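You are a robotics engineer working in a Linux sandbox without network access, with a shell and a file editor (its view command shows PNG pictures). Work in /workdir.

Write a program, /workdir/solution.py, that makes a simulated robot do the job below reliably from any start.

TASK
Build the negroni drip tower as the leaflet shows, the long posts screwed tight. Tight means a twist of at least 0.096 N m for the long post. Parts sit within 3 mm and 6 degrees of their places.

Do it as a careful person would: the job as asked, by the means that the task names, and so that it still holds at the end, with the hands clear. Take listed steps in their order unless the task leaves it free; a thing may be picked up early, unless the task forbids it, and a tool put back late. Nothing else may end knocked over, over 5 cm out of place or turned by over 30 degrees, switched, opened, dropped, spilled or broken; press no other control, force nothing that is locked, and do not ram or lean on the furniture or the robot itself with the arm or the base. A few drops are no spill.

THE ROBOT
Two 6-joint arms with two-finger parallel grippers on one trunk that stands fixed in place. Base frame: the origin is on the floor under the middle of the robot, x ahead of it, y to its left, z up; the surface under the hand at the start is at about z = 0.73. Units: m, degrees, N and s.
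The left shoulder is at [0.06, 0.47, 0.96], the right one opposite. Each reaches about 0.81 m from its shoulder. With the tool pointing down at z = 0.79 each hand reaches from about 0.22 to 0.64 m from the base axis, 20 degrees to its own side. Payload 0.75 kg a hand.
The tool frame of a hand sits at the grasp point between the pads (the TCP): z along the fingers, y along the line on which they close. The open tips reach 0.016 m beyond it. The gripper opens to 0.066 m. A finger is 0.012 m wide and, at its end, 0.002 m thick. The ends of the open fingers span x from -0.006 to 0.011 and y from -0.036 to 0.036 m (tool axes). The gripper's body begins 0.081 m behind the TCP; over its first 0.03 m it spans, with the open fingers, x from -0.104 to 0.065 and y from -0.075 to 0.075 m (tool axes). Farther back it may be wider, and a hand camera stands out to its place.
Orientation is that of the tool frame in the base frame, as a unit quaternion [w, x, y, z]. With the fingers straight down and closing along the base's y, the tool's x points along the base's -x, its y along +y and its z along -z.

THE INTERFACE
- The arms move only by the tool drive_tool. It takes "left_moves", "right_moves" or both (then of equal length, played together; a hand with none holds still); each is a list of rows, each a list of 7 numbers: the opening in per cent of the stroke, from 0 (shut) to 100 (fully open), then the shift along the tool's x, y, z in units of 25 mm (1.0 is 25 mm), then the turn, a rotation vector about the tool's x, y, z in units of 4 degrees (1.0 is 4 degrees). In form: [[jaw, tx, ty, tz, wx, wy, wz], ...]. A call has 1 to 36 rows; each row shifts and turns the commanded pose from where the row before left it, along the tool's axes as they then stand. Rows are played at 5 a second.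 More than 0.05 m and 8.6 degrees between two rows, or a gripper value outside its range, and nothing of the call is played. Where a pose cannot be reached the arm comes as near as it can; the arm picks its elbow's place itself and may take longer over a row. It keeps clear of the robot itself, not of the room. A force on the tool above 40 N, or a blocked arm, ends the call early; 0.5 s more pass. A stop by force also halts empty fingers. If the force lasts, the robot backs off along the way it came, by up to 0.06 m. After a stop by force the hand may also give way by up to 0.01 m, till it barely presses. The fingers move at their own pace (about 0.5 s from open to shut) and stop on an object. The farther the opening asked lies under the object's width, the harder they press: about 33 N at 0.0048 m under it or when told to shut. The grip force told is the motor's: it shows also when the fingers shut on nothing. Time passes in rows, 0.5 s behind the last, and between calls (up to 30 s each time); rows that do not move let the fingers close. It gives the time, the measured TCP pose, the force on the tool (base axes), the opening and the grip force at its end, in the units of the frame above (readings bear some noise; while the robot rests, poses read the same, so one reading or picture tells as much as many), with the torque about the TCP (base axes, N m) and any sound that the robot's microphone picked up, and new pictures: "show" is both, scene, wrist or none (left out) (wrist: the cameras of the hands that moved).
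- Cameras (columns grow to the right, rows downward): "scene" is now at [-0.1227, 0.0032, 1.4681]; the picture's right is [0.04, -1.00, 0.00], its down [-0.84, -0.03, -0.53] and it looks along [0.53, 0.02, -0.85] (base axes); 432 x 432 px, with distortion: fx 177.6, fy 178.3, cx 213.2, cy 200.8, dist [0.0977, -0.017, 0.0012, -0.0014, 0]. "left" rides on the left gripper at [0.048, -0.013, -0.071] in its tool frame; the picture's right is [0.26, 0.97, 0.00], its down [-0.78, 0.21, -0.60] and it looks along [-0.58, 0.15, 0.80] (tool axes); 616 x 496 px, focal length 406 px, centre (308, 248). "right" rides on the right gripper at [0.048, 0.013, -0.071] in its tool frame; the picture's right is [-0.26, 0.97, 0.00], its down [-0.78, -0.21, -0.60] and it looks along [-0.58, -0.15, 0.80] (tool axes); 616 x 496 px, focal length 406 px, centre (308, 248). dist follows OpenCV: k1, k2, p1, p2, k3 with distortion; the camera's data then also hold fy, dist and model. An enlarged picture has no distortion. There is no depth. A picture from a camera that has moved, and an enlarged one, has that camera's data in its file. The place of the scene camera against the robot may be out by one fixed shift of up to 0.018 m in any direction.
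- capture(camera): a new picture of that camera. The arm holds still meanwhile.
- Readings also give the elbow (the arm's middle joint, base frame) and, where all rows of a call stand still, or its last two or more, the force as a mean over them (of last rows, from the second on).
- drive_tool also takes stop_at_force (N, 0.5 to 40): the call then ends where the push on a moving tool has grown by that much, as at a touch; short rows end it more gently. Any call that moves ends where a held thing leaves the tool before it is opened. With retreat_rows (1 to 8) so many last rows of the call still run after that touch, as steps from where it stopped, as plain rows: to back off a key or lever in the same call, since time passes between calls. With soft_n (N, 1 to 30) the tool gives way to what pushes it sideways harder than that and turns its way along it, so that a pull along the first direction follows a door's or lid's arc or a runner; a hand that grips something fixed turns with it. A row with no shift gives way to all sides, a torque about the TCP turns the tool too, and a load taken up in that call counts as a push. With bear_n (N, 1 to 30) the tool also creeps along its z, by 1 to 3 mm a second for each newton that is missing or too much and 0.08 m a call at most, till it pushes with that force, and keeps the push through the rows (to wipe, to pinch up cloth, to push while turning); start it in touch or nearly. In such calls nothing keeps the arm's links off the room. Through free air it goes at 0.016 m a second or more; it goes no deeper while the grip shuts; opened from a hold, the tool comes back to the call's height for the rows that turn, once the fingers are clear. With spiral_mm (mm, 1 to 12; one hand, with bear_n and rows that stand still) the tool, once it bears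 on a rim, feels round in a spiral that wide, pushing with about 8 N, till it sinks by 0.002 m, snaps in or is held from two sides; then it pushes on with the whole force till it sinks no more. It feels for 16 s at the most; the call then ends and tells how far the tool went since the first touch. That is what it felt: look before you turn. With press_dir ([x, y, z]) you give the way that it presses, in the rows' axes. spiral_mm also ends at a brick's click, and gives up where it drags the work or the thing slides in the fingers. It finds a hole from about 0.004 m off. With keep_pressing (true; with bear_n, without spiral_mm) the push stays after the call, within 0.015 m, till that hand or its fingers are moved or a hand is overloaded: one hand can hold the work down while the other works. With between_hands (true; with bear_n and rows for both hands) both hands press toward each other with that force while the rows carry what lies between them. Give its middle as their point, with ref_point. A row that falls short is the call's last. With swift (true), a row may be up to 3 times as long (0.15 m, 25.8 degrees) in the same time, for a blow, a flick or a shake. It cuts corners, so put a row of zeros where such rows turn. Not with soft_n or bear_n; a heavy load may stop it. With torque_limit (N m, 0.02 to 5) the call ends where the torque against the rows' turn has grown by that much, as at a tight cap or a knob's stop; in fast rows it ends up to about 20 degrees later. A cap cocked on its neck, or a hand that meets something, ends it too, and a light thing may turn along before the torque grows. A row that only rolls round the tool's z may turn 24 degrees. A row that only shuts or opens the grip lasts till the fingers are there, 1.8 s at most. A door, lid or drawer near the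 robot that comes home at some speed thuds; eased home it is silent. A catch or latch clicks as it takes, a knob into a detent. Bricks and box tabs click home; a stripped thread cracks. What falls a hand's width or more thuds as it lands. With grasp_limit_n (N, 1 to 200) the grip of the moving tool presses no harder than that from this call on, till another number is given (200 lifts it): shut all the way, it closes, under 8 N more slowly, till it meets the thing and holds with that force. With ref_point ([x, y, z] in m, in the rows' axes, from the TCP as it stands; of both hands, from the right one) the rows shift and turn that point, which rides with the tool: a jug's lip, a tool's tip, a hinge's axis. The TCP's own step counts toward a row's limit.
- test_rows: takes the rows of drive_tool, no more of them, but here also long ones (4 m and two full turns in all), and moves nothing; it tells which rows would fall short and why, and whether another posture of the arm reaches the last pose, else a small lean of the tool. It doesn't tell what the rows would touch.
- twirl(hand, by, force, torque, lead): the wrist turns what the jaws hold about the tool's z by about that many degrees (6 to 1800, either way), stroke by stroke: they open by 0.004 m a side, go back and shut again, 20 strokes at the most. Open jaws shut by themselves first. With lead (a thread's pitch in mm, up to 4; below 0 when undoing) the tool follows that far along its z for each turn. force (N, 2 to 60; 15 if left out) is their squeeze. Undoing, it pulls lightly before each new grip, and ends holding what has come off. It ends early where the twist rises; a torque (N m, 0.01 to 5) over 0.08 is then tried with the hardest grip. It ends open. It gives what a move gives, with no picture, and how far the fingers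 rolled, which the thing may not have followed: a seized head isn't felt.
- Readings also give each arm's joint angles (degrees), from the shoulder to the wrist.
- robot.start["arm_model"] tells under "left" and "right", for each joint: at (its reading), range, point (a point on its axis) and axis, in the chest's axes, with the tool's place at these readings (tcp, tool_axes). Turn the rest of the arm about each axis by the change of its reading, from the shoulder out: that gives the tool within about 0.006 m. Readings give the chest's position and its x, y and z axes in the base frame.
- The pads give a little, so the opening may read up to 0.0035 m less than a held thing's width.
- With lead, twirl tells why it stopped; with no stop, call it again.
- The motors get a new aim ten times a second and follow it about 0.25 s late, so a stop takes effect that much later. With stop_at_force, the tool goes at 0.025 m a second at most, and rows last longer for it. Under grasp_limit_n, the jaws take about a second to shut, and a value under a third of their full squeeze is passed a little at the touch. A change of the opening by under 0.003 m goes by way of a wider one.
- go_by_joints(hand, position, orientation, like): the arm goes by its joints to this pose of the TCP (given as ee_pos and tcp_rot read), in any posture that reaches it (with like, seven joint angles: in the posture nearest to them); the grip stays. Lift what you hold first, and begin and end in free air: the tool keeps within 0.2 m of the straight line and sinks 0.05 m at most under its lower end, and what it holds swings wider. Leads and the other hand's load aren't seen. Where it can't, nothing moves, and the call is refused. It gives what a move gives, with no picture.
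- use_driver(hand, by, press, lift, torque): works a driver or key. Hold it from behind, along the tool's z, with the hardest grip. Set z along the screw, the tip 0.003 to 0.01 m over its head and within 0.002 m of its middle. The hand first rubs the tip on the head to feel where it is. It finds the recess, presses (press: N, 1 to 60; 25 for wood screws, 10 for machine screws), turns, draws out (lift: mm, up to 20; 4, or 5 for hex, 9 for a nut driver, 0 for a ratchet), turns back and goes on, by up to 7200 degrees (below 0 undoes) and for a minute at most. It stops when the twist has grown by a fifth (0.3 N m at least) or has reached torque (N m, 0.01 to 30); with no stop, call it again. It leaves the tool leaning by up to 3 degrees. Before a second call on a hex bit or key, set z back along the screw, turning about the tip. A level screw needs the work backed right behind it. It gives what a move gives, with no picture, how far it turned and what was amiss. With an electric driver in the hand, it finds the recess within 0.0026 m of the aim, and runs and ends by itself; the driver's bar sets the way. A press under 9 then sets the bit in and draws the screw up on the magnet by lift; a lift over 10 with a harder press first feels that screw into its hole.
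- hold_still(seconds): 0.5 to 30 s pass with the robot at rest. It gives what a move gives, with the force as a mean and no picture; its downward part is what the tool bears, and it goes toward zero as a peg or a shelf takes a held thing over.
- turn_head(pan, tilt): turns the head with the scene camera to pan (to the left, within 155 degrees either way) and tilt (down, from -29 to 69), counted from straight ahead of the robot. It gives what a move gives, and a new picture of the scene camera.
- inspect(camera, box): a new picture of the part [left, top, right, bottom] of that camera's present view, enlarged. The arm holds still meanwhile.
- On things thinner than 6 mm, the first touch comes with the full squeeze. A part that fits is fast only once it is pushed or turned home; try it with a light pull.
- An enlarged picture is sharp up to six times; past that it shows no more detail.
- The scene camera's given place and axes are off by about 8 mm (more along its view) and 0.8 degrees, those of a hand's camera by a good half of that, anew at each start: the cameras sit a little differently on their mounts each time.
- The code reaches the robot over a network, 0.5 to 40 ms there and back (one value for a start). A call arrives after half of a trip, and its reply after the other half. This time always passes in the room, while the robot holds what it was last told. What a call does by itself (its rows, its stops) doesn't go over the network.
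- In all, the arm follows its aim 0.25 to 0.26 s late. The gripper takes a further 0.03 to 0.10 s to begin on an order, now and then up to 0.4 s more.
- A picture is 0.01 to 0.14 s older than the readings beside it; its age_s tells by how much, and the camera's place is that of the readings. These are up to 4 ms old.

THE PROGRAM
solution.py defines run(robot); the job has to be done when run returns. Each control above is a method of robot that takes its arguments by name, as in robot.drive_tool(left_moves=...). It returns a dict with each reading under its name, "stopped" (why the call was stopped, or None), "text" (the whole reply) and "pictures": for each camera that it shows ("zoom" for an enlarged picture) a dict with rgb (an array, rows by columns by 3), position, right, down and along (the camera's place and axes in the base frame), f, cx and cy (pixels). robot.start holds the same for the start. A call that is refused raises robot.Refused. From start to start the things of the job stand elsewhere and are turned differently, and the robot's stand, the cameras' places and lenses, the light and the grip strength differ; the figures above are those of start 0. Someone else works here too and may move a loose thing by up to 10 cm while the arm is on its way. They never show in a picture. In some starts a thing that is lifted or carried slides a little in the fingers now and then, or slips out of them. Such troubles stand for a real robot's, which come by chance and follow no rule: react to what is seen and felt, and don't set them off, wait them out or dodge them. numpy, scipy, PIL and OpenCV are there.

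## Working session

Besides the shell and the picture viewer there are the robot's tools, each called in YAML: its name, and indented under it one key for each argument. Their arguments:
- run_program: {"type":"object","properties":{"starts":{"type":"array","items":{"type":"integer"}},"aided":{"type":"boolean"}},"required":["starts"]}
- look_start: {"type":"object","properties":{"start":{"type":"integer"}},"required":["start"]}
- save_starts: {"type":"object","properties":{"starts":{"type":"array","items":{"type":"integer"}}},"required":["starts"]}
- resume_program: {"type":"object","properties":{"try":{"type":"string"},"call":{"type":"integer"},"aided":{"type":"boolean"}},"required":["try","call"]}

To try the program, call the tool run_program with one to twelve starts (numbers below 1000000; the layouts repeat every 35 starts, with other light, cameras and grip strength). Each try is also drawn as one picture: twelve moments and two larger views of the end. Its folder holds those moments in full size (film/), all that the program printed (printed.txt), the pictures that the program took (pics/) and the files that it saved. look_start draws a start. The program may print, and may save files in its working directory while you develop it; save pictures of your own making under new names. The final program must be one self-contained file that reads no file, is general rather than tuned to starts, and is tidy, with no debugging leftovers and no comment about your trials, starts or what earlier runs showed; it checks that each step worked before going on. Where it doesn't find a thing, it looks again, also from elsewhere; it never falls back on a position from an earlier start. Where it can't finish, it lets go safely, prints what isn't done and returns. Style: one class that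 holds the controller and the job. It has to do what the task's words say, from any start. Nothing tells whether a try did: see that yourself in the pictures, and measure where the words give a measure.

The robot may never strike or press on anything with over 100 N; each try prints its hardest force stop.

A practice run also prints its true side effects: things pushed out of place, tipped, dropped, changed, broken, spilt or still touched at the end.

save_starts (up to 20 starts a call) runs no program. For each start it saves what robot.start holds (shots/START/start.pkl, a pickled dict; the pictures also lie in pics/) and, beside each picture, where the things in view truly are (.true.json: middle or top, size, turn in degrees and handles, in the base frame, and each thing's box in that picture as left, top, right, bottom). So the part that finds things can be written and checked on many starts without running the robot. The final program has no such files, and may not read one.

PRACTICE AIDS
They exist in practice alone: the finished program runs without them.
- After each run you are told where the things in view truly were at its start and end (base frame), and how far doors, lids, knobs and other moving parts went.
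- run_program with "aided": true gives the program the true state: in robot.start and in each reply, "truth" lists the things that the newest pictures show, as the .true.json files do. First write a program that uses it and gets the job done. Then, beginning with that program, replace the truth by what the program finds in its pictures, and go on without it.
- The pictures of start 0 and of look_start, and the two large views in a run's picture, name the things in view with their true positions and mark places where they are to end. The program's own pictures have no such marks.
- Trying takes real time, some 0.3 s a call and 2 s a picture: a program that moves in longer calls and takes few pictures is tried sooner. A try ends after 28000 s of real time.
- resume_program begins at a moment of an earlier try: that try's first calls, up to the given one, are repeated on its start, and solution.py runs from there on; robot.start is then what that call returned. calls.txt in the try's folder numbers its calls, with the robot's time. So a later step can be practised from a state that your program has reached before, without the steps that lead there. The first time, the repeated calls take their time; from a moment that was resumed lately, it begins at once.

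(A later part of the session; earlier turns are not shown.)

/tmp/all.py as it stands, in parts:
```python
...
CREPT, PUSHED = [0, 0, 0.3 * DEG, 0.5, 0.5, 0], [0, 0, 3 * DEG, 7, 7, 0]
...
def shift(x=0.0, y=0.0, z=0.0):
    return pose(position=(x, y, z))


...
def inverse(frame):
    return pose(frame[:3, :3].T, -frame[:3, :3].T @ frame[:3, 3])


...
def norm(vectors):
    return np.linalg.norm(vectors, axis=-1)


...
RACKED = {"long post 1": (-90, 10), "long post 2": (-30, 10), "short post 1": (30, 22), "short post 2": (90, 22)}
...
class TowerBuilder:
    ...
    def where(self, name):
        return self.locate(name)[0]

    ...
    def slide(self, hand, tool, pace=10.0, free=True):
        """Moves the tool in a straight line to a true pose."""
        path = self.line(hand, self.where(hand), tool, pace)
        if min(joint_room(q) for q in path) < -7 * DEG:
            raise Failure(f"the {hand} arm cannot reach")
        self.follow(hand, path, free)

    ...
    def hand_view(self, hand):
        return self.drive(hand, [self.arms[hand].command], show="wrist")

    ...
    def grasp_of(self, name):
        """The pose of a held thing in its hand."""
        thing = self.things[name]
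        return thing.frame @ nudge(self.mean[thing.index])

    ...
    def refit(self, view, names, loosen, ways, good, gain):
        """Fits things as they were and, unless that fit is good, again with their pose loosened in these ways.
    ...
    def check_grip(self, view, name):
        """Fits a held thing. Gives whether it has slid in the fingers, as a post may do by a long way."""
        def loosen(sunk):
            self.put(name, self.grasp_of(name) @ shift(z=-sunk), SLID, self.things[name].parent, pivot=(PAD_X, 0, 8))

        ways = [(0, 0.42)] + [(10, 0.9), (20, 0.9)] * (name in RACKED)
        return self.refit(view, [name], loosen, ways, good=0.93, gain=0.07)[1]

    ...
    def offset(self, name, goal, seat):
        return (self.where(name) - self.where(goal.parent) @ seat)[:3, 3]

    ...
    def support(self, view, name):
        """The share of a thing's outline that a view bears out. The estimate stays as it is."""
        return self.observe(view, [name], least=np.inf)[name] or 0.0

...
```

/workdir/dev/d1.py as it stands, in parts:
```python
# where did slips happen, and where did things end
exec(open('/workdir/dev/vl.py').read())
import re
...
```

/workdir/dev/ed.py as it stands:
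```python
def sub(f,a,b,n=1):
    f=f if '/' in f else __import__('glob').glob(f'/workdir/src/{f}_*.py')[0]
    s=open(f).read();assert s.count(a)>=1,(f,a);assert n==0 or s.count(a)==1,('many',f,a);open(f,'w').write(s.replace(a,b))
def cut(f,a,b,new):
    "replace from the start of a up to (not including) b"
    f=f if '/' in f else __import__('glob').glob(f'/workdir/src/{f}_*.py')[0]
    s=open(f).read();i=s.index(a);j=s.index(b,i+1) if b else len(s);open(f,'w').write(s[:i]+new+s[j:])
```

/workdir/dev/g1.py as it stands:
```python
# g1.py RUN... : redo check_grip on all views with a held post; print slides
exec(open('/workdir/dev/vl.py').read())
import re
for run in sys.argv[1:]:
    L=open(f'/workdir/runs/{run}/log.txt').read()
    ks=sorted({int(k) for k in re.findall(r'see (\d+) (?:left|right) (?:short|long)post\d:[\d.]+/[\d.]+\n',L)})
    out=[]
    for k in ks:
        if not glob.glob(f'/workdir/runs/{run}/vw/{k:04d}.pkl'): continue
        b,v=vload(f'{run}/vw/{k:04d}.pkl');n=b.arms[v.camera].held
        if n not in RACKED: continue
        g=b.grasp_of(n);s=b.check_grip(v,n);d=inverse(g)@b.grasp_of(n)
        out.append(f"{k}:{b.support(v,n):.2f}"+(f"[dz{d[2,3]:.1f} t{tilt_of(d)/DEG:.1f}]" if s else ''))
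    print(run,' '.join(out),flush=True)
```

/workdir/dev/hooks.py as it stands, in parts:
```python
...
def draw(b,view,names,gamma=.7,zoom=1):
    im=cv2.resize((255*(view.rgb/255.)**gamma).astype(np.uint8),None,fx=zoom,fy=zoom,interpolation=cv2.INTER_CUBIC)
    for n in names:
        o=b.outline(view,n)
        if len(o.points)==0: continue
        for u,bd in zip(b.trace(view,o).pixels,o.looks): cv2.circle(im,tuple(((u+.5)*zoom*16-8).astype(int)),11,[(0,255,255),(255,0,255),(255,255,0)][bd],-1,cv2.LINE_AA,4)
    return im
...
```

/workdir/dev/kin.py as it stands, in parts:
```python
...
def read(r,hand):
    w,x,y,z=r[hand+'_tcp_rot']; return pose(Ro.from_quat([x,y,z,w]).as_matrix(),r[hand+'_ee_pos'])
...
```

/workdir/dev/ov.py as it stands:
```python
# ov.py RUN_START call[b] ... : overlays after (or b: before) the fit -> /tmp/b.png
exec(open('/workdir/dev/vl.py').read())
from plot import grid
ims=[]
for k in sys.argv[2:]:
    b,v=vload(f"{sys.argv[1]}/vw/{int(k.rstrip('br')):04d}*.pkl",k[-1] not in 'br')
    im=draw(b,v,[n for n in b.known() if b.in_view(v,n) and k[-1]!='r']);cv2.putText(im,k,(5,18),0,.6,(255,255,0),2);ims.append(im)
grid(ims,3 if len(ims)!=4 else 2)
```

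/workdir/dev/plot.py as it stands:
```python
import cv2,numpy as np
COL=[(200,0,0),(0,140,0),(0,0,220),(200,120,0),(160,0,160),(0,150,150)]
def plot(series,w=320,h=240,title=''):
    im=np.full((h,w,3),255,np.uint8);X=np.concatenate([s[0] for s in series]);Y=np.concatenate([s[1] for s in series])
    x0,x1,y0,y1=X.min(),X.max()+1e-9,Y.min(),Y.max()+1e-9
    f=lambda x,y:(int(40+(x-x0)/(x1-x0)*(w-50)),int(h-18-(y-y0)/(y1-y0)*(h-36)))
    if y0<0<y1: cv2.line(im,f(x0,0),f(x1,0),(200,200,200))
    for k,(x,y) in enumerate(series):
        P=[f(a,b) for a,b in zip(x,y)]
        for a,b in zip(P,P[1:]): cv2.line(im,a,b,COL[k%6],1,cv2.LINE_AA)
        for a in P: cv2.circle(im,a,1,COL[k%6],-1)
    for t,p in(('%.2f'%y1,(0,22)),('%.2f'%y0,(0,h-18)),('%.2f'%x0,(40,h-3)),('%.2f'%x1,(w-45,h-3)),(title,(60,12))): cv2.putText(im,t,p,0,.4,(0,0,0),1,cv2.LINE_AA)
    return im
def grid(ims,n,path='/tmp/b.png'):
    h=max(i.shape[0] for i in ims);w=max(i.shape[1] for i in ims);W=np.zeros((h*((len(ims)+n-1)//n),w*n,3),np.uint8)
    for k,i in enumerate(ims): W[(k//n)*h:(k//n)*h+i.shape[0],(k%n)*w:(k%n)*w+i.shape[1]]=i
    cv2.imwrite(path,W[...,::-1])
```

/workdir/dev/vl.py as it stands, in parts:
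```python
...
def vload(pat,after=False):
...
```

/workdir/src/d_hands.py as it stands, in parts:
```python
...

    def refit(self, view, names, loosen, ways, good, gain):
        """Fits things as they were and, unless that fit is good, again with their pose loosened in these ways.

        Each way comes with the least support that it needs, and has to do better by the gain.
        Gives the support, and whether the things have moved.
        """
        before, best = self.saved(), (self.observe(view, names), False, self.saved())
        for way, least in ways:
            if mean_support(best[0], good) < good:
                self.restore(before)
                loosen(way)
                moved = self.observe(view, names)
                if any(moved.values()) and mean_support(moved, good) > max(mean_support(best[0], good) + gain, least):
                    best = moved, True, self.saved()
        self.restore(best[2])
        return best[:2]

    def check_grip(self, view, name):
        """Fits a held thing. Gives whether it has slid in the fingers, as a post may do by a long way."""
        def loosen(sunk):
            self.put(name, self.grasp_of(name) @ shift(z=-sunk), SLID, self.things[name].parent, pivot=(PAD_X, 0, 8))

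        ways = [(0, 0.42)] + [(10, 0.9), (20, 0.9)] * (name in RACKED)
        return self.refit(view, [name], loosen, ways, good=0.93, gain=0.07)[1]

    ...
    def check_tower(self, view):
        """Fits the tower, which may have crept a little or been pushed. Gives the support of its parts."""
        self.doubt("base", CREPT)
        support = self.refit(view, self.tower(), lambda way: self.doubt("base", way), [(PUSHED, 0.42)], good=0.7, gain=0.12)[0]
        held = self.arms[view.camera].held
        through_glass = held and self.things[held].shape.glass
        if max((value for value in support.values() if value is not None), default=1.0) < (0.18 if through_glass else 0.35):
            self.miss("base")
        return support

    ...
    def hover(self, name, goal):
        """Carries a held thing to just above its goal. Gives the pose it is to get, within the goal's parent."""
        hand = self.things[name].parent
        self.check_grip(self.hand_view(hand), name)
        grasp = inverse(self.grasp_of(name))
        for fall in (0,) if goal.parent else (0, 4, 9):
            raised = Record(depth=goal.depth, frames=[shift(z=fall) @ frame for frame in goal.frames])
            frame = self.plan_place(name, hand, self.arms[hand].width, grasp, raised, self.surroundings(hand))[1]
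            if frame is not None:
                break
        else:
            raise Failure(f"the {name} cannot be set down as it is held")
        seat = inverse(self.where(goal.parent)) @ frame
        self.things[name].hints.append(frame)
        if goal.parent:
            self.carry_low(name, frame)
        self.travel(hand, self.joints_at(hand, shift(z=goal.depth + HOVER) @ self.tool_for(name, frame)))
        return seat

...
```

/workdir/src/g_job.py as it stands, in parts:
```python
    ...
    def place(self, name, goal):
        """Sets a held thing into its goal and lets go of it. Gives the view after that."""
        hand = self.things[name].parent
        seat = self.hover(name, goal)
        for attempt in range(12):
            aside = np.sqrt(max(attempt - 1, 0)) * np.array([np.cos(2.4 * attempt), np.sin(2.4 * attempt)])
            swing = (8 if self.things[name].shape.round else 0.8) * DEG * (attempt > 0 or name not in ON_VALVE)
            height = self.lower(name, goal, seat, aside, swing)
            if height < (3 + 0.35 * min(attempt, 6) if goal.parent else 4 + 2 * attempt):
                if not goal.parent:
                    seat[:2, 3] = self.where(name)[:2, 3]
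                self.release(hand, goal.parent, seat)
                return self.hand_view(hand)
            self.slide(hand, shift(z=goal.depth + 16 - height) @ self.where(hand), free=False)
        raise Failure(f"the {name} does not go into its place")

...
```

```bash
cd /workdir && cat > /tmp/e4.py <<'E'
exec(open('/workdir/dev/ed.py').read())
sub('d','def refit(self, view, names, loosen, ways, good, gain):','def refit(self, view, names, loosen, ways, good):')
sub('d','''        Each way comes with the least support that it needs, and has to do better by the gain.
        Gives the support, and whether the things have moved.''','''        Each way comes with the gain by which it has to do better. Gives the support, and whether the things have moved.''')
sub('d','for way, least in ways:','for way, gain in ways:')
sub('d','good) + gain, least):','good) + gain, 0.42):')
sub('d','[(0, 0.42)] + [(10, 0.9), (20, 0.9)]','[(0, 0.07)] + [(10, 0.12), (20, 0.12)]')
sub('d','ways, good=0.93, gain=0.07)','ways, good=0.93)')
sub('d','[(PUSHED, 0.42)], good=0.7, gain=0.12)','[(PUSHED, 0.12)], good=0.7)')
E
python3 /tmp/e4.py; (OMP_NUM_THREADS=1 python3 dev/g1.py 046_start8{0,1,2,3,4,5,6,7,8,9} > /tmp/g1a.txt & OMP_NUM_THREADS=1 python3 dev/g1.py 047_start{90,91,92,93,94,95,96,97,70,72,75} 042_start79 > /tmp/g1b.txt; wait); cat /tmp/g1a.txt /tmp/g1b.txt | tr ' ' '\n' | grep "start\|dz-[0-9][0-9]\|dz-[4-9]" | tr '\n' ' '; OMP_NUM_THREADS=1 python3 dev/ov.py 047_start90 452 457r 457 462 469 472
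```

```text
046_start80 046_start81 046_start82 506:0.91[dz-19.7 511:0.96[dz-18.3 517:0.84[dz-18.2 519:0.94[dz-19.6 521:0.97[dz-19.6 529:0.95[dz-16.7 531:0.92[dz-16.9 534:0.98[dz-16.9 542:0.98[dz-17.3 544:0.95[dz-18.9 547:0.98[dz-18.3 559:0.98[dz-18.0 572:0.98[dz-15.8 624:0.99[dz-18.2 634:0.94[dz-10.9 636:0.99[dz-17.5 638:0.99[dz-17.3 046_start83 046_start84 046_start85 046_start86 046_start87 046_start88 046_start89 047_start90 457:0.88[dz-33.2 460:0.87[dz-33.2 469:0.93[dz-21.5 047_start91 047_start92 047_start93 298:0.94[dz-16.9 047_start94 047_start95 427:0.92[dz-15.8 047_start96 047_start97 210:0.90[dz-10.8 479:0.89[dz-25.4 047_start70 537:0.94[dz-15.6 047_start72 047_start75 042_start79 518:0.73[dz-15.8 529:0.82[dz-28.8 531:0.83[dz-16.6 535:0.84[dz-16.5 542:0.87[dz-14.6 
```

View /tmp/b.png

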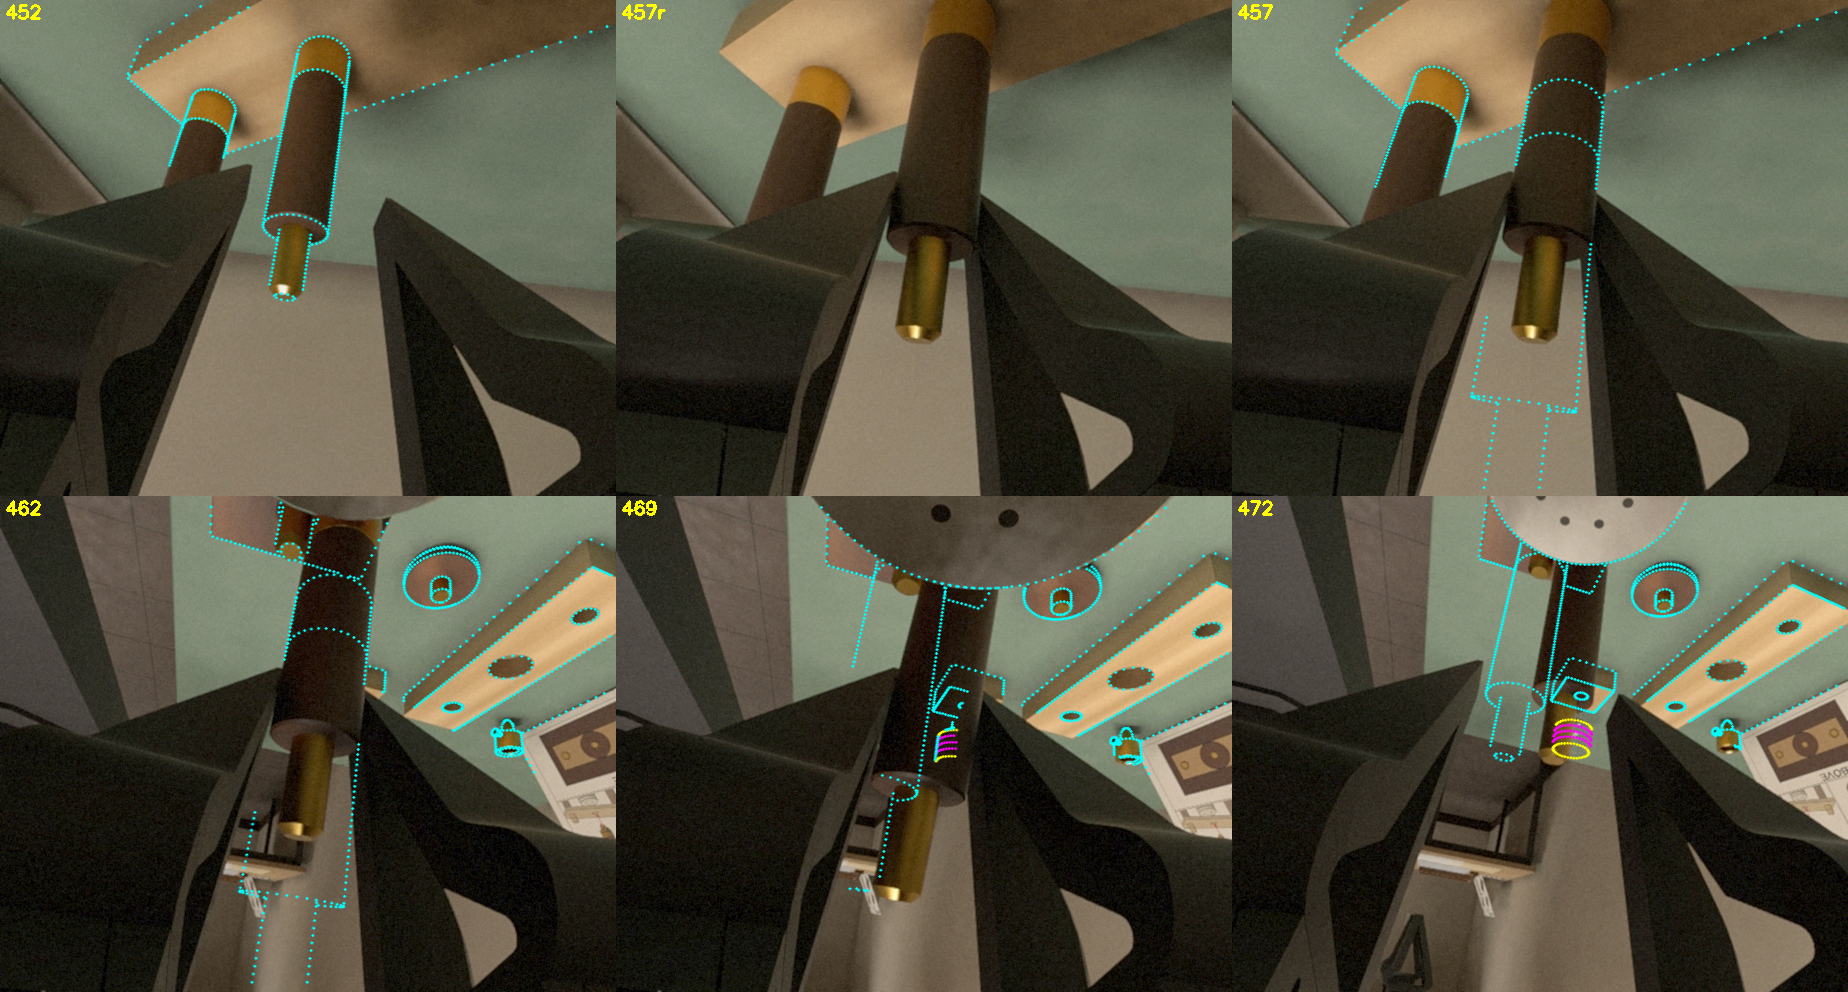

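```bash
cd /workdir && cat > /tmp/e5.py <<'E'
exec(open('/workdir/dev/ed.py').read())
sub('d','[(0, 0.07)] + [(10, 0.12), (20, 0.12)] * (name in RACKED)','[(0, 0.07)] + [(sunk, 0.12) for sunk in (9, 18, 27, 36) if name in RACKED]')
sub('d','''        hand = self.things[name].parent
        self.check_grip(self.hand_view(hand), name)
        grasp = inverse''','''        hand, before = self.things[name].parent, self.where(name)
        self.check_grip(self.hand_view(hand), name)
        sunk = (before - self.where(name))[2, 3]
        if sunk > 10:
            self.slide(hand, shift(z=sunk) @ self.where(hand), pace=7, free=False)
        grasp = inverse''')
sub('g','''            if height < (3 + 0.35 * min(attempt, 6) if goal.parent else 4 + 2 * attempt):''','''            beside = norm(self.offset(name, goal, seat)[:2]) > 6
            if height < 3 + 0.35 * min(attempt, 6) and not beside if goal.parent else height < 4 + 2 * attempt:''')
E
python3 /tmp/e5.py; cat > dev/g3.py <<'E'
exec(open('/workdir/dev/vl.py').read())
from plot import grid
ims=[]
for a in sys.argv[1:]:
    run,k=a.split(':');b,v=vload(f'{run}/vw/{int(k):04d}.pkl');n=b.arms[v.camera].held;g=b.grasp_of(n);s=b.check_grip(v,n);d=inverse(g)@b.grasp_of(n)
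    im=draw(b,v,[n])[:,150:470].copy();cv2.putText(im,f"{a[9:]} {b.support(v,n):.2f} dz{d[2,3]:.0f}",(5,18),0,.6,(255,255,0),2);ims.append(im)
grid(ims,6)
E
OMP_NUM_THREADS=1 python3 dev/g3.py 047_start90:457 047_start90:462 047_start93:298 047_start95:427 047_start97:210 047_start97:479 047_start70:537 042_start79:518 042_start79:529 042_start79:531 046_start82:506 046_start82:509
```

```text
(no output)
```

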